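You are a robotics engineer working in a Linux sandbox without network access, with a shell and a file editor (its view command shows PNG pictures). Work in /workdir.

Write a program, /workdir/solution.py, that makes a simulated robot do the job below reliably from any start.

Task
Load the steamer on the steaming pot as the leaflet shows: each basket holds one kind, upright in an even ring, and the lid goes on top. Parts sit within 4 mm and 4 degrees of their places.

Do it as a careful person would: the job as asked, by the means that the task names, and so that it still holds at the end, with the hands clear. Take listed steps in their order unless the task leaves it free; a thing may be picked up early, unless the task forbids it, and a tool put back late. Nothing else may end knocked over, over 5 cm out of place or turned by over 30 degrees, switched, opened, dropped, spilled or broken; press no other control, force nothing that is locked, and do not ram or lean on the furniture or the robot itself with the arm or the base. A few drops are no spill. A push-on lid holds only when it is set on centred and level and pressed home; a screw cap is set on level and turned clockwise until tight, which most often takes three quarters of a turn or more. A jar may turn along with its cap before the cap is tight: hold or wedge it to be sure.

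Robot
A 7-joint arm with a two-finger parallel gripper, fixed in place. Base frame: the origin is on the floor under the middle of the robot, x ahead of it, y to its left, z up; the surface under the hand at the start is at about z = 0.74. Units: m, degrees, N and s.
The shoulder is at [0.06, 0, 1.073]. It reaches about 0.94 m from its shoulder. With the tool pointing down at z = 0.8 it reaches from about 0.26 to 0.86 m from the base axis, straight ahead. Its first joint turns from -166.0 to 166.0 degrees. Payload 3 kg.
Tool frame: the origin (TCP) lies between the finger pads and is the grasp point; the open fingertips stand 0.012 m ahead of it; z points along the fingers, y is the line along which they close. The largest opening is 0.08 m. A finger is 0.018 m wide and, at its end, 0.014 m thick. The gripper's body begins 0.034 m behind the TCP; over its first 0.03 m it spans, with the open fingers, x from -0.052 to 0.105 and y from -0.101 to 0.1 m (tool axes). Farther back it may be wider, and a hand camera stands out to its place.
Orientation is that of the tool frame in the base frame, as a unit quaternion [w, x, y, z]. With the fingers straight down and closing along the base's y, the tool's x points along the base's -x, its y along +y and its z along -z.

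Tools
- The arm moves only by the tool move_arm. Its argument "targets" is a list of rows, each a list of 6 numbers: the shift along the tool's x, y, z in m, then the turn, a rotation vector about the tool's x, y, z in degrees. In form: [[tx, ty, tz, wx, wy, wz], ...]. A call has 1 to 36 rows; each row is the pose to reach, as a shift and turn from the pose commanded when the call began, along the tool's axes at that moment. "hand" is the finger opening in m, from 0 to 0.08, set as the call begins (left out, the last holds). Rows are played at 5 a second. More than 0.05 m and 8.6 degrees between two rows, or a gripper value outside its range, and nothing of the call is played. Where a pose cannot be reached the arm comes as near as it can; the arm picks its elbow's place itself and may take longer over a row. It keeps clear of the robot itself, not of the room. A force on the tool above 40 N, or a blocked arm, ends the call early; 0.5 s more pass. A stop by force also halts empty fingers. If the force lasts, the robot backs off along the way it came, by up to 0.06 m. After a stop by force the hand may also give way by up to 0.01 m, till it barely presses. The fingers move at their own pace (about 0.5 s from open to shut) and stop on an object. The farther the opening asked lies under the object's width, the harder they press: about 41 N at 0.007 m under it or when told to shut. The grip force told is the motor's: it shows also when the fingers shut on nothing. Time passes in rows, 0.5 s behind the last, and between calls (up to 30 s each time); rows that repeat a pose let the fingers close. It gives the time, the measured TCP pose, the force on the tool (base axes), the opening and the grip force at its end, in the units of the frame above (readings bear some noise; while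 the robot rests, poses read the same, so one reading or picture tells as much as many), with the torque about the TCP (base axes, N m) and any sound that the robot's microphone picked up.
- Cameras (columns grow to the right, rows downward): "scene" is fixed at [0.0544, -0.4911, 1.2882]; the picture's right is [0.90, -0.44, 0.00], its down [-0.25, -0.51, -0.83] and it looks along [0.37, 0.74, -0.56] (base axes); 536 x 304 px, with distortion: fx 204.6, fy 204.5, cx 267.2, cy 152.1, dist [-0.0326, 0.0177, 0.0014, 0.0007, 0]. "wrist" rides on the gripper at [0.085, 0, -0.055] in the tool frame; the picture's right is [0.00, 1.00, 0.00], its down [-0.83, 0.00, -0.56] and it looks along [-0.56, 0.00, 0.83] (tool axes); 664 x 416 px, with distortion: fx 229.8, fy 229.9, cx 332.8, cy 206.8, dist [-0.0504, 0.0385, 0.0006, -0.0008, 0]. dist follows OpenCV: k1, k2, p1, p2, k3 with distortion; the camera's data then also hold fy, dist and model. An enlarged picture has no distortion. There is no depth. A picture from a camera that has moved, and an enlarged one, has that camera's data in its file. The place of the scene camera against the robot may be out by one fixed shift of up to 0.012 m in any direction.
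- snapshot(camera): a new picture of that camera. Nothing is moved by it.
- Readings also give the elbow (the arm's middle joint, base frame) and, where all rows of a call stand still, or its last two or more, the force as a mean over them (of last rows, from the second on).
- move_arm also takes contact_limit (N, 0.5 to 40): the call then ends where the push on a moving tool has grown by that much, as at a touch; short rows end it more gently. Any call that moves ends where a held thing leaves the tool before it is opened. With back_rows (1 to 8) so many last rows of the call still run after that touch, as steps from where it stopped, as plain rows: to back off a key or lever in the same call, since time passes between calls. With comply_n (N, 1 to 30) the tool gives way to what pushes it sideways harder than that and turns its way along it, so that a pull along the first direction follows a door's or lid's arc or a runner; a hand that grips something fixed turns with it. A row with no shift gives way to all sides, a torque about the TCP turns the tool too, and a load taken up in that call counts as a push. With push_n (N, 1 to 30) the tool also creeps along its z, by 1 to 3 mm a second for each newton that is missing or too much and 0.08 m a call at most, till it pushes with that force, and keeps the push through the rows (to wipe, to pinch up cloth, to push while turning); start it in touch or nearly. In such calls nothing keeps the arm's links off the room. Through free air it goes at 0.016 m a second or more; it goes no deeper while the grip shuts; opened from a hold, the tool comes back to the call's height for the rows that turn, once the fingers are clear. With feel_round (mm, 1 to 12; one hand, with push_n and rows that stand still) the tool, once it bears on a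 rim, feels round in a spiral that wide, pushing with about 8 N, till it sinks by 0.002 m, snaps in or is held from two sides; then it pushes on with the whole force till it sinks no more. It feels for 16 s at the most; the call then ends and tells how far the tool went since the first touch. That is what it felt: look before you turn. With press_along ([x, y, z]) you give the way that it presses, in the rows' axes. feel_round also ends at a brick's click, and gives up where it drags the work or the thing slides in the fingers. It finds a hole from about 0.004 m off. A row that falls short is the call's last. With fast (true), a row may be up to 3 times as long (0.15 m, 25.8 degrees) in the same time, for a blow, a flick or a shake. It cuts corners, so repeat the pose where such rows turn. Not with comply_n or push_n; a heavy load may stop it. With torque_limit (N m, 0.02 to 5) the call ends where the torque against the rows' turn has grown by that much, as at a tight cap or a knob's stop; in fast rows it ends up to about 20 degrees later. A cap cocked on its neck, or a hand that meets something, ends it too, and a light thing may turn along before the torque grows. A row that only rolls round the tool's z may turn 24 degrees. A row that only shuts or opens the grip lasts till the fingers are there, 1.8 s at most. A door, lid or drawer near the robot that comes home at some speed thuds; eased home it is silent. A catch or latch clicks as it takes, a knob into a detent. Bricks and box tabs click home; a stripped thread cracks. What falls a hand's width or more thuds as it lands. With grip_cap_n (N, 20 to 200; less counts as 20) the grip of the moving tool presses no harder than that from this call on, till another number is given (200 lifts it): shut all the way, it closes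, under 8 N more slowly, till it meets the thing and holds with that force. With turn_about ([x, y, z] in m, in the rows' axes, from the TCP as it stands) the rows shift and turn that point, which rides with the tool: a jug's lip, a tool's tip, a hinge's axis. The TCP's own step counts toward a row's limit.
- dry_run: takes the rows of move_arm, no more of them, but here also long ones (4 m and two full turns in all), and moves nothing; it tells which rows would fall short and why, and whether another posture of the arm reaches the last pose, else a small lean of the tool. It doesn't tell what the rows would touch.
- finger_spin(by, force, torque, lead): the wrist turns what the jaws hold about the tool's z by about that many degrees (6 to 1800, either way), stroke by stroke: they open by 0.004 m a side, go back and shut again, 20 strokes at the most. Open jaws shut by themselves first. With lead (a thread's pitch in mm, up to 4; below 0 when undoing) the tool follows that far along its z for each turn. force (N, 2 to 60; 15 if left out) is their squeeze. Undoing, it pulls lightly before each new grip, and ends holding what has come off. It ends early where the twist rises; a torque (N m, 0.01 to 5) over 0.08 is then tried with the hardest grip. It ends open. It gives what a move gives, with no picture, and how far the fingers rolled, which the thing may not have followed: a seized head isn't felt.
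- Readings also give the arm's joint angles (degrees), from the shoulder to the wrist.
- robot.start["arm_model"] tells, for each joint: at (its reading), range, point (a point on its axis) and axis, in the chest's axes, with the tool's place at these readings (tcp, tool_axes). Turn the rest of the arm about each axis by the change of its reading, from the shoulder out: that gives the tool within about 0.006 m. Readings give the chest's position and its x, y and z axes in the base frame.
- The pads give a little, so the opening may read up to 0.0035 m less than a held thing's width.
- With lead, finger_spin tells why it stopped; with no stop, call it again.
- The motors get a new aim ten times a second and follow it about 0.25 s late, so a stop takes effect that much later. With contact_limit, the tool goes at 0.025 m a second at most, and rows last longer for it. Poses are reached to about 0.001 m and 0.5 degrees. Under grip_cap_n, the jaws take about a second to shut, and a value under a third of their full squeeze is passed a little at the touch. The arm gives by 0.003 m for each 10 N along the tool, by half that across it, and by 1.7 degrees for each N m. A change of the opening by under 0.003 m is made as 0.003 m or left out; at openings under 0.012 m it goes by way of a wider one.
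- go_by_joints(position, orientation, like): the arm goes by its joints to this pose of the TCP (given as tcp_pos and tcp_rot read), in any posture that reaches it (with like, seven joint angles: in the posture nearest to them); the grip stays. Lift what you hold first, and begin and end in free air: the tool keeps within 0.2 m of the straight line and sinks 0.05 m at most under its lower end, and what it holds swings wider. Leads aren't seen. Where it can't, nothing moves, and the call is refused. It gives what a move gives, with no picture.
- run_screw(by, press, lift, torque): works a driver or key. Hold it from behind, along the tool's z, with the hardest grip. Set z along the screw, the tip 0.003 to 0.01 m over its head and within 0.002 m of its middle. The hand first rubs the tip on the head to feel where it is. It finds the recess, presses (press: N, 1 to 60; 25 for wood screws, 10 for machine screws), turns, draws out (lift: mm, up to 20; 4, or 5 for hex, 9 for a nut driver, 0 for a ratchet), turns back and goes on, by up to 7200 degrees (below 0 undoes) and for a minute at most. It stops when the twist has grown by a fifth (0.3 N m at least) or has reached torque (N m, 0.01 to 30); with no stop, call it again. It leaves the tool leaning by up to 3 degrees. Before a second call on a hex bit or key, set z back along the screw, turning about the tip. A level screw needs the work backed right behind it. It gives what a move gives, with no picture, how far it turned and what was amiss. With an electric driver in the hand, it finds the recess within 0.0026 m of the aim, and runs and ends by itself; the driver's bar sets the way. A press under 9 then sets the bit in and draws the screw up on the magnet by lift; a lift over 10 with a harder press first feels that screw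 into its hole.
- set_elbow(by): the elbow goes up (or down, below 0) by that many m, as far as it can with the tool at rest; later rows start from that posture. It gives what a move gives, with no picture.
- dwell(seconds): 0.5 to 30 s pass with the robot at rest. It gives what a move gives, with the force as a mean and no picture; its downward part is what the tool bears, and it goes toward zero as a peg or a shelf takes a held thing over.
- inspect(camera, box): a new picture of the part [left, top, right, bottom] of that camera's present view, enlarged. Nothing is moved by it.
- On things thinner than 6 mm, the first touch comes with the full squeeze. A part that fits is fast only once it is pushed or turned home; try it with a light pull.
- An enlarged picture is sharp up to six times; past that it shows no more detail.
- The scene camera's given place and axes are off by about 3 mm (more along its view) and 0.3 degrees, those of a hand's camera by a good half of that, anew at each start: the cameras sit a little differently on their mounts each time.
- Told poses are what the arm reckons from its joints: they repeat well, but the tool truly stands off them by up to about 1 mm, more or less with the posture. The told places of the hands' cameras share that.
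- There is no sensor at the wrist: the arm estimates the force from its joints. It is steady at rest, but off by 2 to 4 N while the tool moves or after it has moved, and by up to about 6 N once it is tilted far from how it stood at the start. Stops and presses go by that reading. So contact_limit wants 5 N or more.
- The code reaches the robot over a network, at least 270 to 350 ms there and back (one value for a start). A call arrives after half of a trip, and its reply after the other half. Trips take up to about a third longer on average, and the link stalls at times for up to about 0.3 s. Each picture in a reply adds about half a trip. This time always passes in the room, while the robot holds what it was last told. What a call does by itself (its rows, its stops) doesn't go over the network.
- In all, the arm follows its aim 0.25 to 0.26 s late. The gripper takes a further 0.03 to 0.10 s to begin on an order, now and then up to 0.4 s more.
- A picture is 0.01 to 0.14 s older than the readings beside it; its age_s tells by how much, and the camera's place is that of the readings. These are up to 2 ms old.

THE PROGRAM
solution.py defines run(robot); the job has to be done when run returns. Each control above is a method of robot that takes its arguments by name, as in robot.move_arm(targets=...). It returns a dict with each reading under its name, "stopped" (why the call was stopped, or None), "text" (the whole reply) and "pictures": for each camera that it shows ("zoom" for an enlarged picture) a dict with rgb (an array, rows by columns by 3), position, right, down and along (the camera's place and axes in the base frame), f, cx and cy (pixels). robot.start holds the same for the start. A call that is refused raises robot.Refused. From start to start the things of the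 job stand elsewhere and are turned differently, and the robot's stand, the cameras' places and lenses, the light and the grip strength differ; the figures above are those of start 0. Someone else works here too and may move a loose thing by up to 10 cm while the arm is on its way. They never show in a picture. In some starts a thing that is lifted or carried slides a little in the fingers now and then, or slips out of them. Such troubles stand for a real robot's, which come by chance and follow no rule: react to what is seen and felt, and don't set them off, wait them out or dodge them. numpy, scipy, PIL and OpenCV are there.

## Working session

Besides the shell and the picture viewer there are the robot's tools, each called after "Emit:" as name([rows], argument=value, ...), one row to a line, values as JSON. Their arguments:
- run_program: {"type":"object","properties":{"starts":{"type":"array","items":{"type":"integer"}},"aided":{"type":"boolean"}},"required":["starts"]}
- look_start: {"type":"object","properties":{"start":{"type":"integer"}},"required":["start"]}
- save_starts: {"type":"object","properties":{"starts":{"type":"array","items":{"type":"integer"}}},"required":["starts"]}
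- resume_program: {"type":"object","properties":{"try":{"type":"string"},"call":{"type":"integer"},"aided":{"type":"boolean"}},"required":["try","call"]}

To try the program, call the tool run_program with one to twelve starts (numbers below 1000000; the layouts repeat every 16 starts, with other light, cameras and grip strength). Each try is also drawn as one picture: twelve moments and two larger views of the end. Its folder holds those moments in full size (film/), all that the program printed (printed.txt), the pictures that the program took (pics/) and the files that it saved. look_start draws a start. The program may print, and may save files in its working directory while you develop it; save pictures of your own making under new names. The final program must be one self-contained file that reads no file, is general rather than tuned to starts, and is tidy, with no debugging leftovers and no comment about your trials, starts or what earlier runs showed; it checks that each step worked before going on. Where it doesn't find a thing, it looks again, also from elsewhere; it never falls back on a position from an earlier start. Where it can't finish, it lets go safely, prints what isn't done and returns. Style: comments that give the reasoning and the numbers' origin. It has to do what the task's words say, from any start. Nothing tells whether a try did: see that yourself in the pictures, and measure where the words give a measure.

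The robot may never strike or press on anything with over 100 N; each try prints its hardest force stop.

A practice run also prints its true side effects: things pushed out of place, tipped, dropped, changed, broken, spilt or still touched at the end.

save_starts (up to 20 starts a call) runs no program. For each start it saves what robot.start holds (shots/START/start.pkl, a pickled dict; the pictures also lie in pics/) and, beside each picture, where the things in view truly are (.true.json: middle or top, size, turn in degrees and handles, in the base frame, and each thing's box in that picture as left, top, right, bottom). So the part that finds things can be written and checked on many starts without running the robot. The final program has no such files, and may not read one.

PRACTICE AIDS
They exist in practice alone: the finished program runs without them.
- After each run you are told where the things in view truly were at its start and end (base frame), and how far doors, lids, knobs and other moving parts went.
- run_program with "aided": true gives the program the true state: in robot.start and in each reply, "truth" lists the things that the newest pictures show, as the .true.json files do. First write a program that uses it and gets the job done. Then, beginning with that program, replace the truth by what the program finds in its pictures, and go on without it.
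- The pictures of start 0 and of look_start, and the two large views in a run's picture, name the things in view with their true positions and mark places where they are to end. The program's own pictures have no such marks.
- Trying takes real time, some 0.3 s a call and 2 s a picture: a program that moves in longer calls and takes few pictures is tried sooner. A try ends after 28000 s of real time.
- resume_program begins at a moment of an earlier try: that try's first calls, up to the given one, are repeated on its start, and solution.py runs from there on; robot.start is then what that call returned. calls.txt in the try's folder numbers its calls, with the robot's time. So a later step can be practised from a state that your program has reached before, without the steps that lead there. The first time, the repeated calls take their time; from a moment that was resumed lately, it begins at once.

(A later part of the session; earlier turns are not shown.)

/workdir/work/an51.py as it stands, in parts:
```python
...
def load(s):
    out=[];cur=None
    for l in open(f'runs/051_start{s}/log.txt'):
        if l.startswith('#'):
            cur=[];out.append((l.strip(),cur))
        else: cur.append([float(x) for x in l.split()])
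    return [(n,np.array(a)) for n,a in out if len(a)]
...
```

Emit:
run_program(starts=[51,95,101,91,60,55])

```text
start 51: the program ran to its end; ended at 2012 s after 1157 calls; force stops 0; side effects: none; picture: runs/055_start51/film.png
truly, at the start (base frame, m): steaming pot middle [0.432, 0.476, 0.77], turned -45.0 degrees; bamboo basket middle [0.33, 0.65, 0.768], turned -43.0 degrees; white bun middle [0.596, 0.404, 0.766], turned -51.0 degrees; white bun middle [0.618, 0.198, 0.766], turned 75.0 degrees; white bun middle [0.707, 0.164, 0.761], turned -65.0 degrees; white bun middle [0.701, 0.08, 0.756], turned -48.0 degrees; bamboo basket middle [0.225, 0.848, 0.768], turned 102.0 degrees; round green dumpling middle [0.843, 0.226, 0.754], turned -165.0 degrees; round green dumpling middle [0.503, 0.346, 0.764], turned -89.0 degrees; round green dumpling middle [0.433, 0.274, 0.764], turned -79.0 degrees; round green dumpling middle [0.765, 0.459, 0.754], turned -162.0 degrees; bamboo basket middle [0.187, 0.518, 0.768], turned 36.0 degrees; open yellow dumpling middle [0.687, 0.324, 0.765], turned -103.0 degrees; open yellow dumpling middle [0.704, 0.261, 0.765], turned 2.0 degrees; open yellow dumpling middle [0.632, 0.029, 0.755], turned 153.0 degrees; open yellow dumpling middle [0.471, 0.123, 0.755], turned -61.0 degrees
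truly, at the end (base frame, m): steaming pot middle [0.432, 0.476, 0.77], turned -45.0 degrees; bamboo basket middle [0.433, 0.477, 0.82], turned -45.0 degrees; bamboo basket middle [0.432, 0.477, 0.916], turned 135.0 degrees; bamboo basket middle [0.432, 0.475, 0.868], turned 135.0 degrees; bamboo lid middle [0.432, 0.476, 0.965], turned 144.0 degrees; leaflet middle [0.611, 0.72, 0.873], turned -47.0 degrees
At the ring of 4 white buns: no white bun is to be had; looking again.
At the ring of 5 yellow dumplings: the yellow dumpling does not show in the hand; looking again.
The steamer is loaded.
real 1539

start 95: the program ran to its end; ended at 1552 s after 914 calls; force stops 0; side effects: none; picture: runs/055_start95/film.png
truly, at the start (base frame, m): steaming pot middle [0.494, 0.461, 0.77], turned -42.0 degrees; bamboo basket middle [0.404, 0.644, 0.768], turned -41.0 degrees; white bun middle [0.6, 0.251, 0.766], turned -165.0 degrees; white bun middle [0.668, 0.287, 0.766], turned -166.0 degrees; white bun middle [0.687, 0.025, 0.756], turned 12.0 degrees; white bun middle [0.8, 0.132, 0.756], turned -177.0 degrees; bamboo basket middle [0.294, 0.834, 0.768], turned -132.0 degrees; round green dumpling middle [0.806, 0.345, 0.759], turned -111.0 degrees; round green dumpling middle [0.57, 0.314, 0.764], turned -125.0 degrees; round green dumpling middle [0.609, 0.069, 0.754], turned -47.0 degrees; round green dumpling middle [0.454, 0.238, 0.754], turned 123.0 degrees; bamboo basket middle [0.265, 0.513, 0.768], turned 35.0 degrees; open yellow dumpling middle [0.623, 0.458, 0.755], turned 45.0 degrees; open yellow dumpling middle [0.785, 0.263, 0.765], turned -27.0 degrees; open yellow dumpling middle [0.514, 0.166, 0.755], turned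 95.0 degrees; open yellow dumpling middle [0.678, 0.161, 0.765], turned 63.0 degrees
truly, at the end (base frame, m): steaming pot middle [0.494, 0.462, 0.77], turned -42.0 degrees; bamboo basket middle [0.494, 0.462, 0.82], turned -43.0 degrees; bamboo basket middle [0.495, 0.463, 0.916], turned 139.0 degrees; bamboo basket middle [0.493, 0.461, 0.868], turned -42.0 degrees; bamboo lid middle [0.495, 0.461, 0.965], turned -135.0 degrees; leaflet middle [0.721, 0.617, 0.873], turned -43.0 degrees; square board middle [0.668, 0.265, 0.745], turned -45.0 degrees
The steamer is loaded.
real 1248

start 101: the program ran to its end; ended at 4097 s after 2601 calls; force stops 0; side effects: none; picture: runs/055_start101/film.png
truly, at the start (base frame, m): steaming pot middle [0.351, 0.384, 0.77], turned -48.0 degrees; bamboo basket middle [0.246, 0.588, 0.768], turned -46.0 degrees; white bun middle [0.693, 0.331, 0.756], turned 91.0 degrees; white bun middle [0.656, 0.175, 0.766], turned 163.0 degrees; white bun middle [0.606, 0.226, 0.766], turned 119.0 degrees; white bun middle [0.268, 0.218, 0.756], turned -159.0 degrees; bamboo basket middle [0.133, 0.809, 0.768], turned 26.0 degrees; round green dumpling middle [0.364, 0.206, 0.764], turned -64.0 degrees; round green dumpling middle [0.193, 0.32, 0.754], turned 27.0 degrees; round green dumpling middle [0.472, 0.097, 0.764], turned 18.0 degrees; round green dumpling middle [0.482, 0.264, 0.764], turned -140.0 degrees; bamboo basket middle [0.127, 0.445, 0.768], turned 41.0 degrees; open yellow dumpling middle [0.592, 0.319, 0.765], turned -173.0 degrees; open yellow dumpling middle [0.758, 0.17, 0.755], turned 115.0 degrees; open yellow dumpling middle [0.473, 0.376, 0.755], turned -130.0 degrees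; open yellow dumpling middle [0.411, 0.038, 0.755], turned -158.0 degrees
truly, at the end (base frame, m): steaming pot middle [0.358, 0.447, 0.77], turned -47.0 degrees; bamboo basket middle [0.357, 0.447, 0.82], turned -47.0 degrees; white bun middle [0.317, 0.449, 0.82], turned 138.0 degrees; white bun middle [0.359, 0.488, 0.82], turned -155.0 degrees; white bun middle [0.399, 0.446, 0.82], turned 117.0 degrees; white bun middle [0.356, 0.407, 0.82], turned 62.0 degrees; bamboo basket middle [0.133, 0.809, 0.768], turned 26.0 degrees; round green dumpling middle [0.364, 0.206, 0.764], turned -64.0 degrees; round green dumpling middle [0.193, 0.32, 0.754], turned 27.0 degrees; round green dumpling middle [0.5, 0.232, 0.764], turned -142.0 degrees; bamboo basket middle [0.127, 0.445, 0.768], turned 41.0 degrees; open yellow dumpling middle [0.592, 0.319, 0.765], turned -173.0 degrees; open yellow dumpling middle [0.758, 0.17, 0.755], turned 115.0 degrees; open yellow dumpling middle [0.518, 0.312, 0.765], turned -99.0 degrees; open yellow dumpling middle [0.564, 0.133, 0.765], turned 60.0 degrees; bamboo lid middle [-0.055, 0.559, 0.769], turned -60.0 degrees
At basket 1: the yellow dumpling gives the fingers no hold; looking again.
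At basket 1: the arm stopped: it fell short; looking again.
At basket 1: the yellow dumpling gives the fingers no hold; looking again.
At basket 1: the yellow dumpling slipped out of the fingers; looking again.
At basket 1: the yellow dumpling slipped out of the fingers; looking again.
At basket 2: the yellow dumpling slipped out of the fingers; looking again.
At basket 2: the yellow dumpling gives the fingers no hold; looking again.
At basket 2: the yellow dumpling gives the fingers no hold; looking again.
ke(least + 0.4 * MM, least)
    ~~~~~~~~~~^^^^^^^^^^^^^^^^^^^^^^^^^
  File "solution.py", line 478, in stroke
    self.hand(opening + 4 * MM)
    ~~~~~~~~~^^^^^^^^^^^^^^^^^^
  File "solution.py", line 473, in hand
    self.note(self.robot.move_arm(targets=[[0.0] * 6], hand=float(min(opening, 0.08))))
              ~~~~~~~~~~~~~~~~~~~^^^^^^^^^^^^^^^^^^^^^^^^^^^^^^^^^^^^^^^^^^^^^^^^^^^^^
  File "solution.py", line 2250, in g
    if _state.get('calls',0)>2600: raise RuntimeError('too many calls')
                                   ^^^^^^^^^^^^^^^^^^^^^^^^^^^^^^^^^^^^
RuntimeError: too many calls

real 2587

start 91: the program ran to its end; ended at 2952 s after 1789 calls; force stops 0; side effects: st open4 broken; picture: runs/055_start91/film.png
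truly, at the start (base frame, m): steaming pot middle [0.465, 0.346, 0.77], turned -42.0 degrees; bamboo basket middle [0.369, 0.533, 0.768], turned -47.0 degrees; white bun middle [0.787, 0.053, 0.756], turned -165.0 degrees; white bun middle [0.687, 0.116, 0.766], turned -88.0 degrees; white bun middle [0.568, 0.13, 0.766], turned -9.0 degrees; white bun middle [0.655, 0.038, 0.766], turned -8.0 degrees; bamboo basket middle [0.29, 0.743, 0.768], turned 69.0 degrees; round green dumpling middle [0.823, 0.315, 0.754], turned -84.0 degrees; round green dumpling middle [0.343, 0.235, 0.754], turned 103.0 degrees; round green dumpling middle [0.81, 0.126, 0.759], turned 179.0 degrees; round green dumpling middle [0.679, 0.253, 0.764], turned 145.0 degrees; bamboo basket middle [0.231, 0.414, 0.768], turned 42.0 degrees; open yellow dumpling middle [0.75, 0.299, 0.755], turned -56.0 degrees; open yellow dumpling middle [0.708, -0.051, 0.755], turned 179.0 degrees; open yellow dumpling middle [0.396, 0.182, 0.755], turned 5.0 degrees; open yellow dumpling middle [0.536, -0.006, 0.755], turned 131.0 degrees
truly, at the end (base frame, m): steaming pot middle [0.465, 0.346, 0.77], turned -42.0 degrees; bamboo basket middle [0.464, 0.345, 0.82], turned -42.0 degrees; bamboo basket middle [0.464, 0.347, 0.916], turned 138.0 degrees; bamboo basket middle [0.464, 0.346, 0.868], turned -41.0 degrees; bamboo lid middle [0.464, 0.348, 0.965], turned -31.0 degrees; square board middle [0.633, 0.159, 0.745], turned -45.0 degrees; leaflet middle [0.657, 0.573, 0.873], turned -39.0 degrees
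At basket 1: the basket slipped out of the fingers; looking again.
At basket 2: the basket slipped out of the fingers; looking again.
At the ring of 5 yellow dumplings: the yellow dumpling slipped out of the fingers; looking again.
At the ring of 5 yellow dumplings: no yellow dumpling is to be had; looking again.
At the ring of 5 yellow dumplings: no yellow dumpling is to be had; looking again.
At the ring of 5 yellow dumplings: no yellow dumpling is to be had; looking again.
The steamer is loaded.
real 2150

start 60: the program ran to its end; ended at 1624 s after 976 calls; force stops 0; side effects: none; picture: runs/055_start60/film.png
truly, at the start (base frame, m): steaming pot middle [0.439, 0.474, 0.77], turned -41.0 degrees; bamboo basket middle [0.338, 0.641, 0.768], turned -40.0 degrees; white bun middle [0.468, 0.135, 0.756], turned 29.0 degrees; white bun middle [0.549, 0.395, 0.766], turned 16.0 degrees; white bun middle [0.623, 0.08, 0.761], turned -118.0 degrees; white bun middle [0.76, 0.452, 0.756], turned -7.0 degrees; bamboo basket middle [0.235, 0.838, 0.768], turned 47.0 degrees; round green dumpling middle [0.631, 0.199, 0.764], turned -91.0 degrees; round green dumpling middle [0.53, 0.105, 0.759], turned 133.0 degrees; round green dumpling middle [0.478, 0.308, 0.764], turned 151.0 degrees; round green dumpling middle [0.36, 0.24, 0.754], turned 142.0 degrees; bamboo basket middle [0.194, 0.513, 0.768], turned 35.0 degrees; open yellow dumpling middle [0.759, 0.279, 0.765], turned -67.0 degrees; open yellow dumpling middle [0.439, 0.264, 0.765], turned 36.0 degrees; open yellow dumpling middle [0.713, 0.109, 0.755], turned 41.0 degrees; open yellow dumpling middle [0.663, 0.375, 0.765], turned -138.0 degrees
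truly, at the end (base frame, m): steaming pot middle [0.439, 0.474, 0.77], turned -41.0 degrees; bamboo basket middle [0.44, 0.476, 0.82], turned -40.0 degrees; bamboo basket middle [0.439, 0.476, 0.916], turned -39.0 degrees; bamboo basket middle [0.44, 0.476, 0.868], turned -40.0 degrees; bamboo lid middle [0.44, 0.475, 0.965], turned 100.0 degrees; leaflet middle [0.61, 0.702, 0.873], turned -35.0 degrees
At basket 1: the white bun is not where it was; looking again.
The steamer is loaded.
real 1298

start 55: the program ran to its end; ended at 1916 s after 1143 calls; force stops 0; side effects: none; picture: runs/055_start55/film.png
truly, at the start (base frame, m): steaming pot middle [0.515, 0.393, 0.77], turned -54.0 degrees; bamboo basket middle [0.417, 0.58, 0.768], turned -48.0 degrees; white bun middle [0.814, 0.34, 0.756], turned 154.0 degrees; white bun middle [0.684, 0.064, 0.766], turned -133.0 degrees; white bun middle [0.382, 0.245, 0.756], turned -47.0 degrees; white bun middle [0.839, 0.158, 0.762], turned 5.0 degrees; bamboo basket middle [0.324, 0.782, 0.768], turned 118.0 degrees; round green dumpling middle [0.605, 0.197, 0.764], turned -136.0 degrees; round green dumpling middle [0.658, 0.342, 0.764], turned -161.0 degrees; round green dumpling middle [0.708, -0.023, 0.754], turned -14.0 degrees; round green dumpling middle [0.32, 0.286, 0.754], turned 16.0 degrees; bamboo basket middle [0.261, 0.442, 0.768], turned 33.0 degrees; open yellow dumpling middle [0.44, 0.218, 0.755], turned -135.0 degrees; open yellow dumpling middle [0.532, 0.216, 0.765], turned 67.0 degrees; open yellow dumpling middle [0.605, 0.27, 0.765], turned 71.0 degrees; open yellow dumpling middle [0.717, 0.212, 0.765], turned -21.0 degrees
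truly, at the end (base frame, m): steaming pot middle [0.515, 0.393, 0.77], turned -54.0 degrees; bamboo basket middle [0.516, 0.391, 0.82], turned -54.0 degrees; bamboo basket middle [0.516, 0.393, 0.916], turned 126.0 degrees; bamboo basket middle [0.515, 0.394, 0.868], turned -54.0 degrees; bamboo lid middle [0.516, 0.393, 0.965], turned -50.0 degrees; leaflet middle [0.695, 0.605, 0.873], turned -44.0 degrees
At basket 1: the yellow dumpling slipped out of the fingers; looking again.
The steamer is loaded.
real 1542
```

```bash
cd /workdir && grep -E "took yellow|MISS|SETBACK|measure yellow|let go.*yellow" runs/055_start101/dev.txt | sed -e 's/ J \[.*//' | cut -c1-260 | head -90
```

```text
 141.6 c81 p26 measure yellow [485.9 366.  753.1] tilt 88.7 turn 0.0 ag 0.96 
 218.6 c131 p28  MISS yellow 0 [477.6 372.9 757.9 -39.9  25.    0. ] open 45 gap 44.9 F 0.0 Fs 30.3/0.03 29.8/0.05 28.7/0.08 28.7/0.08 28.7/0.08 28.7/0.03 28.7/0.08  mid False
 226.8 c136 p30 measure yellow [486.  366.1 753.4] tilt 89.0 turn 0.0 ag 0.93 
 298.2 c185 p32  MISS yellow 1 [477.3 373.  758.3 -38.5  20.    0. ] open 45 gap 44.9 F 0.1 Fs 30.8/0.00 29.8/0.05 28.7/0.05 28.7/0.05 28.7/0.05 28.7/0.03 28.7/0.05  mid False
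 306.4 c190 p34 measure yellow [486.1 366.1 753.2] tilt 89.0 turn 0.0 ag 0.85 
 378.9 c240 p36  MISS yellow 2 [477.4 373.1 758.1 -38.5  20.    0. ] open 45 gap 44.9 F 0.1 Fs 30.8/0.05 29.8/0.08 28.7/0.03 28.7/0.05 28.7/0.10 28.7/0.08 28.7/0.10  mid False
 387.0 c245 p38 measure yellow [485.9 366.1 753.3] tilt 88.9 turn 0.0 ag 0.78 
 459.6 c294 p40  MISS yellow 3 [477.4 373.3 758.3 -28.7  20.    0. ] open 45 gap 44.9 F 0.0 Fs 30.8/0.08 29.8/0.05 28.7/0.05 28.7/0.03 28.7/0.08 28.7/0.05 28.7/0.05  mid False
 467.8 c299 p42 measure yellow [486.8 367.9 753.2] tilt 89.0 turn 0.0 ag 0.90 
 546.1 c354 p44  MISS yellow 4 [477.1 373.6 758.1 -19.1  20.    0. ] open 45 gap 44.9 F 0.0 Fs 30.8/0.10 29.8/0.30 28.7/0.28 28.7/0.08 28.7/0.05 28.7/0.05 28.7/0.08 28.7/0.08  mid False
 546.1 c354 p44 SETBACK the yellow dumpling gives the fingers no hold ag 0.96
 647.6 c406 p66 measure yellow [302.1 165.8 739. ] tilt 0.1 turn 0.0 ag 0.93 
 674.8 c425 p68 SETBACK the arm stopped: it fell short ag 1.00
 689.3 c432 p68  let go [564.1 132.  774.3 164.7  -5.    0. ] yellow [563.8 132.1 751.5] tilt 0.1 turn 6.4 
 777.4 c477 p89 measure yellow [487.5 369.7 753.9] tilt 90.0 turn 0.0 ag 0.79 
 851.0 c527 p91  MISS yellow 0 [476.6 373.6 758.7 -19.4  15.    0. ] open 45 gap 44.9 F 0.1 Fs 30.3/0.15 27.9/2.10 30.8/0.05 29.8/0.10 28.7/0.03 28.7/0.10 28.7/0.08 28.7/0.05 28.7/0.03  mid False
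 858.5 c531 p93 measure yellow [487.3 369.4 753.9] tilt 89.5 turn 0.0 ag 0.81 
 931.8 c581 p95  MISS yellow 1 [476.4 373.5 758.8 -20.4  15.    0. ] open 45 gap 44.9 F 0.1 Fs 30.8/0.05 29.8/0.08 28.7/0.08 28.7/0.03 28.7/0.05 28.7/0.12 28.7/0.05  mid False
 939.3 c585 p97 measure yellow [487.5 369.7 754.1] tilt 90.1 turn 0.0 ag 0.81 
1014.2 c635 p99  MISS yellow 2 [476.7 373.8 758.9 -20.8  15.    0. ] open 45 gap 44.9 F 0.0 Fs 30.8/0.05 29.8/0.08 28.7/0.03 28.7/0.05 28.7/0.05 28.7/0.10 28.7/0.05  mid False
1021.8 c639 p101 measure yellow [487.4 369.8 754.1] tilt 90.3 turn 0.0 ag 0.81 
1097.4 c690 p103  MISS yellow 3 [476.4 373.8 758.9 -31.   15.    0. ] open 45 gap 45.1 F 0.0 Fs 30.8/0.03 29.8/0.20 29.9/0.03 29.1/0.00 29.1/0.05 29.1/0.10 29.1/0.15  mid False
1105.5 c694 p105 measure yellow [486.7 369.  753.5] tilt 89.4 turn 0.0 ag 0.76 
1190.0 c750 p107  MISS yellow 4 [476.5 374.5 758.5 -39.3  15.    0. ] open 45 gap 45.1 F 0.1 Fs 29.9/0.05 29.1/0.48 29.1/0.03 29.1/0.03 29.1/0.05 29.1/0.08 29.1/0.08 29.1/0.08  mid False
1190.0 c750 p107 SETBACK the yellow dumpling gives the fingers no hold ag 0.93
1283.7 c799 p129 measure yellow [485.9 368.2 753.5] tilt 90.0 turn 0.0 ag 0.85 
1359.6 c850 p131  MISS yellow 0 [476.5 375.1 758.4 -36.5  15.    0. ] open 45 gap 45.1 F 0.0 Fs 29.9/0.08 29.1/0.05 29.1/0.12 29.1/0.05 29.1/0.08 29.1/0.08 29.1/0.08  mid False
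1367.7 c854 p133 measure yellow [486.3 368.5 753.2] tilt 89.0 turn 0.0 ag 0.81 
1441.3 c904 p135  MISS yellow 1 [476.8 375.3 758.3 -35.8  15.    0. ] open 45 gap 45.1 F 0.1 Fs 29.9/0.08 29.1/0.12 29.1/0.05 29.1/0.05 29.1/0.10 29.1/0.05 29.1/0.05  mid False
1449.4 c908 p137 measure yellow [486.4 368.7 753.7] tilt 90.0 turn 0.0 ag 0.89 
1524.1 c958 p139  MISS yellow 2 [477.  375.4 758.5 -35.6  15.    0. ] open 45 gap 45.1 F 0.1 Fs 29.9/0.10 29.1/0.10 29.1/0.05 29.1/0.03 29.1/0.08 29.1/0.08 29.1/0.03  mid False
1532.3 c962 p141 measure yellow [486.7 368.4 754.5] tilt 90.9 turn 0.0 ag 0.85 
1600.0 c1007 p144 SETBACK the yellow dumpling slipped out of the fingers ag 0.94
1693.2 c1057 p166 measure yellow [486.7 371.4 753.4] tilt 89.3 turn 0.0 ag 0.71 
1768.5 c1108 p168  MISS yellow 0 [476.1 376.3 758.4 -25.   15.    0. ] open 45 gap 44.9 F 0.0 Fs 30.1/0.60 30.1/0.05 29.2/0.47 29.2/0.35 28.4/0.47 28.6/0.65 30.8/0.08 29.8/0.10 28.7/0.05 28.7/0.00 28.7/0.03 28.7/0.05 28.7/0.08  mid False
1776.0 c1112 p170 measure yellow [486.7 371.5 753.7] tilt 90.0 turn 0.0 ag 0.81 
1848.6 c1162 p172  MISS yellow 1 [476.3 376.5 758.5 -25.8  15.    0. ] open 45 gap 44.9 F 0.1 Fs 30.8/0.10 29.8/0.03 28.7/0.10 28.7/0.08 28.7/0.03 28.7/0.03 28.7/0.05  mid False
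1856.9 c1166 p174 measure yellow [486.8 371.9 753.5] tilt 90.0 turn 0.0 ag 0.88 
1930.6 c1216 p176  MISS yellow 2 [476.3 376.8 758.3 -25.3  15.    0. ] open 45 gap 44.9 F 0.1 Fs 30.8/0.05 29.8/0.08 28.7/0.08 28.7/0.10 28.7/0.05 28.7/0.05 28.7/0.08  mid False
1938.8 c1220 p178 measure yellow [487.1 371.9 753.5] tilt 90.0 turn 0.0 ag 0.79 
1981.6 c1247 p181 SETBACK the yellow dumpling slipped out of the fingers ag 0.92
2069.0 c1295 p203 measure yellow [487.3 374.  753.7] tilt 90.2 turn 0.0 ag 0.85 
2141.8 c1345 p205  MISS yellow 0 [476.2 377.5 758.5 -17.5  15.    0. ] open 45 gap 45.1 F 0.1 Fs 30.8/0.08 29.8/0.20 28.9/0.50 30.1/0.03 29.1/0.05 29.1/0.03 29.1/0.03 29.1/0.08 29.1/0.05 29.1/0.00  mid False
2149.4 c1349 p207 measure yellow [487.4 374.2 753.8] tilt 90.3 turn 0.0 ag 0.81 
2223.3 c1399 p209  MISS yellow 1 [476.3 377.6 758.5 -17.3  15.    0. ] open 45 gap 45.1 F 0.1 Fs 30.1/0.05 29.1/0.08 29.1/0.03 29.1/0.05 29.1/0.05 29.1/0.05 29.1/0.05  mid False
2230.8 c1403 p211 measure yellow [487.3 374.3 753.6] tilt 90.2 turn 0.0 ag 0.81 
2305.1 c1453 p213  MISS yellow 2 [476.2 377.8 758.4 -17.4  15.    0. ] open 45 gap 45.1 F 0.0 Fs 30.1/0.03 29.1/0.05 29.1/0.05 29.1/0.05 29.1/0.05 29.1/0.03 29.1/0.08  mid False
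2312.9 c1457 p215 measure yellow [487.1 374.3 753.6] tilt 90.1 turn 0.0 ag 0.81 
2354.3 c1482 p217  took yellow 3 [476.  377.7 758.4 -17.3  15.    0. ] open 45 gap 28.2 F 0.9 Fs 30.1/0.00 29.1/0.03 28.2/1.02  mid [0.9 0.  5.5]
2364.9 c1488 p217  let go [521.6 311.2 772.6 -25.9  10.    0. ] yellow [532.9 305.8 769.3] tilt 95.1 turn -8.5 
2702.6 c1682 p264 measure yellow [535.3 305.5 763.6] tilt 90.0 turn -8.5 ag 0.85 
2742.6 c1709 p267 SETBACK the yellow dumpling slipped out of the fingers ag 0.81
2825.8 c1747 p283 measure yellow [534.1 307.5 763.5] tilt 89.8 turn 0.0 ag 0.94 
2901.5 c1798 p285  MISS yellow 0 [520.1 311.7 768.2  -7.9 -20.    0. ] open 45 gap 44.9 F 0.0 Fs 30.8/0.15 29.8/0.38 28.9/0.72 30.9/0.05 29.9/0.27 28.9/0.20 28.9/0.03 28.9/0.03 28.9/0.05 28.9/0.08  mid False
2907.0 c1802 p287 measure yellow [534.5 309.5 763.6] tilt 90.2 turn 0.0 ag 0.92 
2979.4 c1852 p289  MISS yellow 1 [520.1 311.9 768.3  -9.8 -20.    0. ] open 45 gap 44.9 F 0.1 Fs 30.9/0.10 29.9/0.08 28.9/0.12 28.9/0.05 28.9/0.10 28.9/0.05 28.9/0.05  mid False
2984.9 c1856 p291 measure yellow [534.7 309.5 763.3] tilt 90.0 turn 0.0 ag 0.90 
3055.9 c1906 p293  MISS yellow 2 [520.2 311.8 768.   -9.2 -20.    0. ] open 45 gap 44.9 F 0.0 Fs 30.9/0.08 29.9/0.08 28.9/0.05 28.9/0.08 28.9/0.10 28.9/0.05 28.9/0.05  mid False
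3061.4 c1910 p295 measure yellow [534.6 309.4 763.4] tilt 90.0 turn 0.0 ag 0.94 
3133.4 c1960 p297  MISS yellow 3 [520.1 311.8 768.1  -9.2 -20.    0. ] open 45 gap 44.9 F 0.0 Fs 30.9/0.12 29.9/0.00 28.9/0.03 28.9/0.08 28.9/0.08 28.9/0.10 28.9/0.05  mid False
3138.9 c1964 p299 measure yellow [534.6 309.7 763.3] tilt 90.0 turn 0.0 ag 0.90 
3211.1 c2014 p301  MISS yellow 4 [520.2 312.  768.   -9.  -20.    0. ] open 45 gap 44.9 F 0.0 Fs 30.9/0.08 29.9/0.05 28.9/0.05 28.9/0.10 28.9/0.05 28.9/0.08 28.9/0.05  mid False
3211.1 c2014 p301 SETBACK the yellow dumpling gives the fingers no hold ag 0.75
3283.6 c2049 p316 measure yellow [534.  309.7 763.1] tilt 88.4 turn 0.0 ag 0.93 
3357.3 c2100 p318  MISS yellow 0 [519.5 312.1 768.2  -9.6 -20.    0. ] open 45 gap 44.9 F 0.1 Fs 30.8/0.05 29.8/0.10 28.7/0.03 28.7/0.05 28.7/0.03 28.7/0.05 28.7/0.05  mid False
3364.0 c2105 p320 measure yellow [534.6 309.6 763.5] tilt 90.0 turn 0.0 ag 0.89 
3434.4 c2155 p322  MISS yellow 1 [520.1 312.  768.2  -9.4 -20.    0. ] open 45 gap 44.9 F 0.1 Fs 30.8/0.00 29.8/0.08 28.7/0.05 28.7/0.08 28.7/0.10 28.7/0.12 28.9/0.03  mid False
3439.9 c2159 p324 measure yellow [534.6 309.7 763.5] tilt 90.0 turn 0.0 ag 0.88 
3513.2 c2209 p326  MISS yellow 2 [520.2 312.1 768.2  -9.2 -20.    0. ] open 45 gap 44.9 F 0.1 Fs 30.9/0.03 29.9/0.08 28.9/0.05 28.9/0.12 28.9/0.08 28.9/0.08 28.9/0.10  mid False
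3518.7 c2213 p328 measure yellow [534.5 310.  763.5] tilt 90.0 turn 0.0 ag 0.88 
3591.4 c2263 p330  MISS yellow 3 [520.  312.3 768.2  -9.2 -20.    0. ] open 45 gap 44.9 F 0.0 Fs 30.9/0.10 29.9/0.08 28.9/0.05 28.9/0.05 28.9/0.12 28.9/0.03 28.9/0.08  mid False
3596.9 c2267 p332 measure yellow [534.5 310.  763.7] tilt 90.0 turn 0.0 ag 0.82 
3668.5 c2317 p334  MISS yellow 4 [520.  312.3 768.4  -9.1 -20.    0. ] open 45 gap 44.9 F 0.0 Fs 30.9/0.05 29.9/0.05 28.9/0.10 28.9/0.05 28.9/0.03 28.9/0.03 28.9/0.00  mid False
3668.5 c2317 p334 SETBACK the yellow dumpling gives the fingers no hold ag 0.74
3743.6 c2354 p350 measure yellow [533.7 309.9 763.2] tilt 88.8 turn 0.0 ag 0.90 
3817.0 c2405 p352  MISS yellow 0 [519.3 312.5 768.2  -9.9 -20.    0. ] open 45 gap 44.5 F 0.1 Fs 30.6/0.03 29.6/0.03 28.6/0.05 28.6/0.08 28.6/0.05 28.6/0.05 28.6/0.08  mid False
3822.5 c2409 p354 measure yellow [534.5 309.6 763.6] tilt 90.0 turn 0.0 ag 0.90 
3893.4 c2459 p356  MISS yellow 1 [520.1 312.  768.3  -9.5 -20.    0. ] open 45 gap 44.5 F 0.2 Fs 30.6/0.08 29.6/0.05 28.6/0.10 28.6/0.05 28.6/0.08 28.6/0.05 28.6/0.08  mid False
3899.1 c2463 p358 measure yellow [534.5 309.7 763.5] tilt 90.2 turn 0.0 ag 0.88 
3970.6 c2513 p360  MISS yellow 2 [520.1 312.  768.2  -9.3 -20.    0. ] open 45 gap 44.5 F 0.1 Fs 30.6/0.10 29.6/0.08 28.6/0.05 28.6/0.10 28.6/0.03 28.6/0.03 28.6/0.05  mid False
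3976.2 c2517 p362 measure yellow [534.6 309.3 763.5] tilt 90.2 turn 0.0 ag 0.94 
4046.3 c2567 p364  MISS yellow 3 [520.2 311.7 768.1  -9.3 -20.    0. ] open 45 gap 44.5 F 0.0 Fs 30.6/0.10 29.6/0.08 28.6/0.10 28.6/0.03 28.6/0.08 28.6/0.10 28.6/0.08  mid False
4051.9 c2571 p366 measure yellow [534.4 308.6 763.6] tilt 90.2 turn 0.0 ag 0.94 
```

```bash
cd /workdir && grep -E "took yellow|MISS|SETBACK|let go.*yellow" runs/055_start91/dev.txt | sed -e 's/ J \[.*//' | cut -c1-240 | head -60
```

```text
 117.8 c67 p23  took yellow 0 [749.4 299.8 762.   65.8   0.    0. ] open 45 gap 28.2 F 2.6 Fs 30.6/0.40 28.2/2.65  mid [0.7 0.  8.8]
 127.4 c72 p23  let go [732.2 188.7 773.2  75.6   0.    0. ] yellow [732.4 187.9 751. ] tilt 0.2 turn 10.1 
 155.6 c86 p27 SETBACK the basket slipped out of the fingers ag 0.92
 591.4 c335 p96 SETBACK the basket slipped out of the fingers ag 0.89
1295.4 c739 p173  MISS yellow 0 [468.  142.4 772.   92.4   0.    0. ] open 45 gap 45.0 F 0.1 Fs 30.2/0.20 29.0/0.10 29.0/0.05 29.0/0.08 29.0/0.05 29.0/0.05 29.0/0.08  mid False
1371.8 c793 p177  MISS yellow 1 [466.8 142.9 772.  181.6   0.    0. ] open 45 gap 45.0 F 0.0 Fs 30.0/0.05 29.0/0.05 29.0/0.08 29.0/0.05 29.0/0.12 29.0/0.05 29.0/0.08  mid False
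1461.8 c858 p181  MISS yellow 2 [466.9 142.9 771.6  45.9   0.    0. ] open 45 gap 45.2 F 0.1 Fs 30.0/0.10 29.1/0.38 29.3/0.40 29.3/0.25 29.3/0.05 29.3/0.05 29.3/0.03 29.3/0.08 29.3/0.05  mid False
1543.2 c917 p185  MISS yellow 3 [466.  143.8 771.4 137.7   0.    0. ] open 45 gap 44.5 F 0.1 Fs 30.2/0.08 29.3/0.03 29.3/0.05 28.5/0.07 28.5/0.03 28.5/0.08 28.5/0.03 28.5/0.03  mid False
1625.5 c976 p189  MISS yellow 4 [467.  144.5 771.1  65.3   0.    0. ] open 45 gap 44.5 F 0.0 Fs 30.6/0.08 29.5/0.10 29.5/0.08 28.5/0.03 28.5/0.12 28.5/0.00 28.5/0.08 28.5/0.08  mid False
1625.5 c976 p189 SETBACK the yellow dumpling gives the fingers no hold ag 0.99
1658.7 c998 p193  took yellow 0 [731.7 187.5 772.  -27.2   0.    0. ] open 45 gap 27.9 F 1.9 Fs 30.6/0.30 27.9/2.27  mid [0.7 0.  9.1]
1672.2 c1005 p195  let go [505.7 343.3 923.   -6.9   0.    0. ] yellow [505.  343.4 899.9] tilt 0.6 turn 20.1 
1721.0 c1034 p201  took yellow 0 [395.7 182.1 762.1  41.9   0.    0. ] open 45 gap 30.2 F 1.1 Fs 30.0/0.53 30.2/0.62  mid [-0.1  0.   9.3]
1735.2 c1042 p203  let go [481.  385.3 924.9  74.7   0.    0. ] yellow [481.1 384.8 899.9] tilt 1.7 turn 32.6 
1784.1 c1071 p209  took yellow 0 [535.5  -5.  762.2 107.9   0.    0. ] open 45 gap 28.3 F 1.9 Fs 30.3/0.20 28.3/2.28  mid [-0.  -0.   8.8]
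1798.3 c1078 p211  let go [433.8 375.3 923.6 138.1   0.    0. ] yellow [433.7 375.9 899.7] tilt 0.2 turn 30.2 
1838.0 c1099 p217  took yellow 0 [707.5 -50.2 761.9 -87.    0.    0. ] open 45 gap 30.4 F 0.5 Fs 30.4/0.85  mid [0.6 0.  8.5]
1853.6 c1107 p219  let go [429.4 327.6 924.2  30.9   0.    0. ] yellow [428.7 327.3 900.8] tilt 1.5 turn 118.0 
1933.2 c1159 p226 SETBACK the yellow dumpling slipped out of the fingers ag 0.96
2088.4 c1251 p246  MISS yellow 0 [466.5 143.1 771.5   3.    0.    0. ] open 45 gap 44.5 F 0.1 Fs 30.4/0.08 29.4/0.08 29.5/0.15 28.5/0.33 28.6/0.38 28.7/0.72 30.6/0.00 29.5/0.08 28.5/0.30 28.5/0.00 28.5/0.08 28.5/0.05 28.5/0.05  mid False
2161.9 c1305 p250  MISS yellow 1 [466.3 143.8 771.6  97.5   0.    0. ] open 45 gap 44.6 F 0.1 Fs 30.6/0.05 29.5/0.08 28.5/0.03 28.6/0.05 28.6/0.10 28.6/0.10 28.6/0.03  mid False
2238.9 c1360 p254  MISS yellow 2 [466.9 143.8 771.8  48.9   0.    0. ] open 45 gap 44.9 F 0.0 Fs 30.6/0.10 29.6/0.08 28.6/0.27 28.7/0.33 28.9/0.28 28.9/0.05 28.9/0.08  mid False
2314.3 c1414 p258  MISS yellow 3 [466.3 144.4 771.4 139.3   0.    0. ] open 45 gap 44.9 F 0.1 Fs 30.8/0.05 29.8/0.00 28.9/0.08 28.9/0.05 28.9/0.05 28.9/0.03 28.9/0.10  mid False
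2398.4 c1475 p262  MISS yellow 4 [467.1 145.  771.3  56.1   0.    0. ] open 45 gap 44.9 F 0.1 Fs 30.8/0.05 29.8/0.08 28.9/0.03 28.9/0.08 28.9/0.03 28.9/0.03 28.9/0.08 28.9/0.05  mid False
2398.4 c1475 p262 SETBACK the yellow dumpling gives the fingers no hold ag 0.97
2398.4 c1475 p262 SETBACK no yellow dumpling is to be had ag 0.97
2559.1 c1568 p282  MISS yellow 0 [467.  144.7 771.7  -5.8   0.    0. ] open 45 gap 44.7 F 0.1 Fs 30.7/0.03 29.6/0.03 28.7/0.05 28.7/0.08 28.7/0.05 28.7/0.08 28.7/0.05  mid False
2635.8 c1623 p286  MISS yellow 1 [467.  145.5 771.6  93.5   0.    0. ] open 45 gap 44.7 F 0.0 Fs 30.7/0.08 29.6/0.05 28.7/0.05 28.7/0.05 28.7/0.05 28.7/0.08 28.7/0.10  mid False
2695.3 c1665 p290  took yellow 2 [467.9 145.5 771.9  38.9   0.    0. ] open 45 gap 29.0 F 0.7 Fs 30.7/0.12 29.6/0.08 28.9/0.28 28.9/0.32 28.9/0.67  mid [-0.3  0.   9.3]
2710.2 c1674 p293  let go [473.3 306.5 928.4 102.3   0.    0. ] yellow [473.1 308.  900.5] tilt 0.7 turn 63.4 
2735.6 c1686 p297 SETBACK no yellow dumpling is to be had ag 0.27
2821.2 c1725 p314 SETBACK no yellow dumpling is to be had ag 0.15
```

```bash
cd /workdir && cat work/x16.py work/x17.py; ls work/x*.py; ls runs | sed 's/_start.*//' | uniq | tail -12 | tr '\n' ' '; ls shots | head -3; python3 - <<'EOF'
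import json,glob
f=sorted(glob.glob('shots/*/pics/*scene.true.json'))[0]
d=json.load(open(f))
T=d if isinstance(d,list) else d.get('things',d)
for t in T:
    if 'yellow' in t['name'] or 'white' in t['name']: print(t)
EOF
```

```text
def run(robot):
    out=open('log.txt','w',buffering=1); rng=np.random.default_rng(1)
    job=Job(robot); job.survey(); arm=job.arm
    def rd(): r=arm.reading; return '%.1f %.1f'%(r['finger_gap']*1e3,r['grip_force'])
    for kind,count,trials in ((WHITE,2,70),(YELLOW,4,36)):
        for piece in job.candidates(kind,dict(LAYERS)[kind]):
            if not count: break
            try:
                job.measure(piece)
                plan=piece.tilt<3 and job.plan_grip(piece,[0.0])
                if not plan: continue
                count-=1
                arm.hand(plan[1]); job.travel(backed(plan[0],APPROACH)); job.confirm(piece); job.move(plan[0],step=0.01,contact_limit=10)
                print('#',kind.name,(piece.foot*1e3).round(),file=out)
                c=2e3*kind.radius-.5
                for k in range(trials):
                    asked=c-rng.uniform(0.2,2.0 if kind is WHITE else 0.8+1.2*k/trials); wide=asked+rng.choice([4,4,9])+rng.uniform(-.3,.3)
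                    arm.hand(wide*MM); L=['%.2f'%wide,'%.1f'%(arm.opening*1e3),'%.2f'%asked]; t=arm.reading['time']
                    arm.hand(asked*MM); L+=['%.1f'%(arm.reading['time']-t),rd()]; F=[]
                    for i in range(3): arm.settle(); L.append(rd()); F.append(arm.reading['grip_force'])
                    F=np.mean(F); g=arm.opening*1e3
                    if .3<F<1.5: c=.6*c+.4*(g+F/.7)
                    elif F<=.3: c=min(c,.4*c+.6*(g+F/.7))
                    print(*L,'%.2f'%c,file=out)
                arm.hand(plan[1]); job.move(backed(arm.pose,APPROACH),step=0.015)
            except Setback as why: print('# skip',why,file=out)

def run(robot):
    out=open('log.txt','w',buffering=1); rng=np.random.default_rng(1)
    job=Job(robot); job.survey(); arm=job.arm
    def rd(): r=arm.reading; return '%.1f %.1f'%(r['finger_gap']*1e3,r['grip_force'])
    conds=['low','wedge','frill','low','wedge','side']; k0=int(abs(job.scene.stack[0].foot[0])*1e4)%3; n=0
    for piece in job.candidates(YELLOW,5):
        try:
            job.measure(piece)
            plan=piece.tilt<3 and job.plan_grip(piece,[0.0])
            if not plan: continue
            cond=conds[(n+k0)%6]; n+=1
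            pose=plan[0].copy(); pose[2]=piece.foot[2]+{'low':13.5,'frill':35,'wedge':20,'side':20}[cond]*MM
            if cond=='side': pose=shifted(pose,axes_of(pose)[:,0]*5.5*MM)
            arm.hand(plan[1]); job.travel(backed(pose,APPROACH)); job.confirm(piece); job.move(pose,step=0.01,contact_limit=10)
            print('#',cond,(piece.foot*1e3).round(),'plan z %.1f'%((plan[0][2]-piece.foot[2])*1e3),file=out)
            job.camera.zoom(piece)
            c=30.7
            if cond!='wedge':
                for k in range(20):
                    asked=c-rng.uniform(0.9,1.7); wide=asked+4+rng.uniform(-.3,.3)
                    arm.hand(wide*MM); L=['%.2f'%wide,'%.1f'%(arm.opening*1e3),'%.2f'%asked]; t=arm.reading['time']
                    arm.hand(asked*MM); L+=['%.1f'%(arm.reading['time']-t),rd()]; F=[]
                    for i in range(3): arm.settle(); L.append(rd()); F.append(arm.reading['grip_force'])
                    F=np.mean(F); g=arm.opening*1e3
                    if .3<F<1.5: c=.6*c+.4*(g+F/.7)
                    elif F<=.3: c=min(c,.4*c+.6*(g+F/.7))
                    print(*L,'%.2f'%c,file=out)
            else:
                for k in range(6):
                    arm.hand(35*MM); arm.hand(31*MM); arm.hand(36*MM)
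                    arm.follow([backed(pose,0.028)],step=0.015)
                    asked=[29.5,29,29,28.5,28,29.5][k]; arm.hand(asked*MM); L=['W %.1f'%asked,rd()]; f0=np.array(arm.reading['force'])
                    why=arm.follow([pose],step=0.004,contact_limit=10); L+=['down',rd(),str((np.array(arm.reading['force'])-f0).round(1)),str(why)]
                    for i in range(3): arm.settle(); L.append(rd())
                    if k in(0,4): job.camera.zoom(piece)
                    arm.follow([backed(pose,0.04)],step=0.015); L+=['up']
                    for i in range(3): arm.settle(); L.append(rd())
                    arm.follow([backed(pose,0.001)],step=0.008); L+=['back',rd()]
                    print(*L,file=out)
            job.camera.zoom(piece)
            arm.hand(plan[1]); job.move(backed(arm.pose,APPROACH),step=0.015)
        except Setback as why: print('# skip',why,file=out)
work/x1.py
work/x10.py
work/x11.py
work/x12.py
work/x13.py
work/x14.py
work/x15.py
work/x16.py
work/x17.py
work/x18.py
work/x1r.py
work/x2.py
work/x3.py
work/x4.py
work/x5.py
work/x6.py
work/x6r.py
work/x7.py
work/x8.py
work/x9.py
044 045 046 047 048 049 050 051 052 053 054 055 0
1
10
{'name': 'white bun', 'centre': [0.702, -0.085, 0.762], 'size': [0.042, 0.042, 0.032], 'yaw': -111.0, 'tilt': 39, 'foot_top_z': [0.733, 0.79], 'box': [358, 167, 369, 175]}
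{'name': 'white bun', 'centre': [0.84, -0.243, 0.756], 'size': [0.042, 0.042, 0.032], 'yaw': -92.0, 'tilt': 0, 'foot_top_z': [0.74, 0.772], 'box': [413, 181, 427, 191]}
{'name': 'white bun', 'centre': [0.637, -0.334, 0.766], 'size': [0.042, 0.042, 0.032], 'yaw': -18.0, 'tilt': 0, 'foot_top_z': [0.75, 0.782], 'box': [403, 215, 420, 229]}
{'name': 'white bun', 'centre': [0.417, 0.045, 0.756], 'size': [0.042, 0.042, 0.032], 'yaw': 104.0, 'tilt': 0, 'foot_top_z': [0.74, 0.772], 'box': [283, 169, 292, 179]}
{'name': 'open yellow dumpling', 'centre': [0.431, -0.349, 0.765], 'size': [0.031, 0.031, 0.031], 'yaw': 13.0, 'tilt': 0, 'foot_top_z': [0.75, 0.781], 'box': [362, 246, 377, 262]}
{'name': 'open yellow dumpling', 'centre': [0.74, -0.198, 0.756], 'size': [0.031, 0.031, 0.031], 'yaw': 91.0, 'tilt': 90, 'foot_top_z': [0.734, 0.777], 'box': [387, 180, 400, 191]}
{'name': 'open yellow dumpling', 'centre': [0.727, 0.06, 0.755], 'size': [0.031, 0.031, 0.031], 'yaw': 168.0, 'tilt': 0, 'foot_top_z': [0.74, 0.771], 'box': [340, 148, 347, 156]}
{'name': 'open yellow dumpling', 'centre': [0.769, -0.273, 0.755], 'size': [0.031, 0.031, 0.031], 'yaw': -147.0, 'tilt': 0, 'foot_top_z': [0.74, 0.771], 'box': [411, 191, 424, 202]}
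```

```bash
cd /workdir && cat work/pv.py; ls runs/055_start101/pics | sed -n '24,46p' | tr '\n' ' '; ls runs/055_start91/pics | grep png | sed -n '168,192p' | tr '\n' ' '
```

```text
import sys,cv2,glob,numpy as np
def pics(run):
    f=sorted(glob.glob('/workdir/runs/%s/pics/*.png'%run),key=lambda x:int(x.split('/')[-1].split('_')[0]))
    return [x for x in f if not x.split('/')[-1].startswith('000')]
def fitin(im,w,h):
    s=min(w/im.shape[1],h/im.shape[0]); x=cv2.resize(im,None,fx=s,fy=s,interpolation=cv2.INTER_AREA); o=np.zeros((h,w,3),np.uint8); x=x[:h,:w]; o[:x.shape[0],:x.shape[1]]=x; return o
def grid(ims,cols=3,w=480,h=400,path='/workdir/work/a.png'):
    ims=[fitin(i,w,h) for i in ims]
    while len(ims)%cols: ims.append(np.zeros_like(ims[0]))
    cv2.imwrite(path,np.vstack([np.hstack(ims[i:i+cols]) for i in range(0,len(ims),cols)]))
if __name__=='__main__':
    ims=[]
    for a in sys.argv[1:]:
        run,ns=a.split(':'); P=pics(run)
        ims+=[cv2.imread(P[int(n)-1]) for n in ns.split(',')]
    print([i.shape for i in ims]); grid(ims)
026_wrist.png 029_wrist.json 029_wrist.png 032_wrist.json 032_wrist.png 034_wrist.json 034_wrist.png 037_wrist.json 037_wrist.png 041_zoom.json 041_zoom.png 043_zoom.json 043_zoom.png 046_zoom.json 046_zoom.png 048_zoom.json 048_zoom.png 051_zoom.json 051_zoom.png 053_zoom.json 053_zoom.png 056_zoom.json 056_zoom.png 1775_wrist.png 1777_wrist.png 1779_wrist.png 1781_wrist.png 1783_wrist.png 1785_wrist.png 1787_wrist.png 178_zoom.png 1791_zoom.png 1793_zoom.png 1795_zoom.png 1797_zoom.png 1802_wrist.png 1804_wrist.png 1806_wrist.png 1808_wrist.png 180_zoom.png 1810_wrist.png 1812_wrist.png 1814_wrist.png 1816_wrist.png 1818_wrist.png 1820_wrist.png 1822_wrist.png 1824_wrist.png 
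```

```bash
cd /workdir/work && python3 pv.py 055_start101:25,26,28,29,30,32 055_start91:171,173,177,181,185,189
```

```text
[(415, 664, 3), (415, 664, 3), (415, 664, 3), (415, 664, 3), (415, 664, 3), (415, 664, 3), (415, 664, 3), (415, 664, 3), (415, 664, 3), (415, 664, 3), (415, 664, 3), (415, 664, 3)]
```

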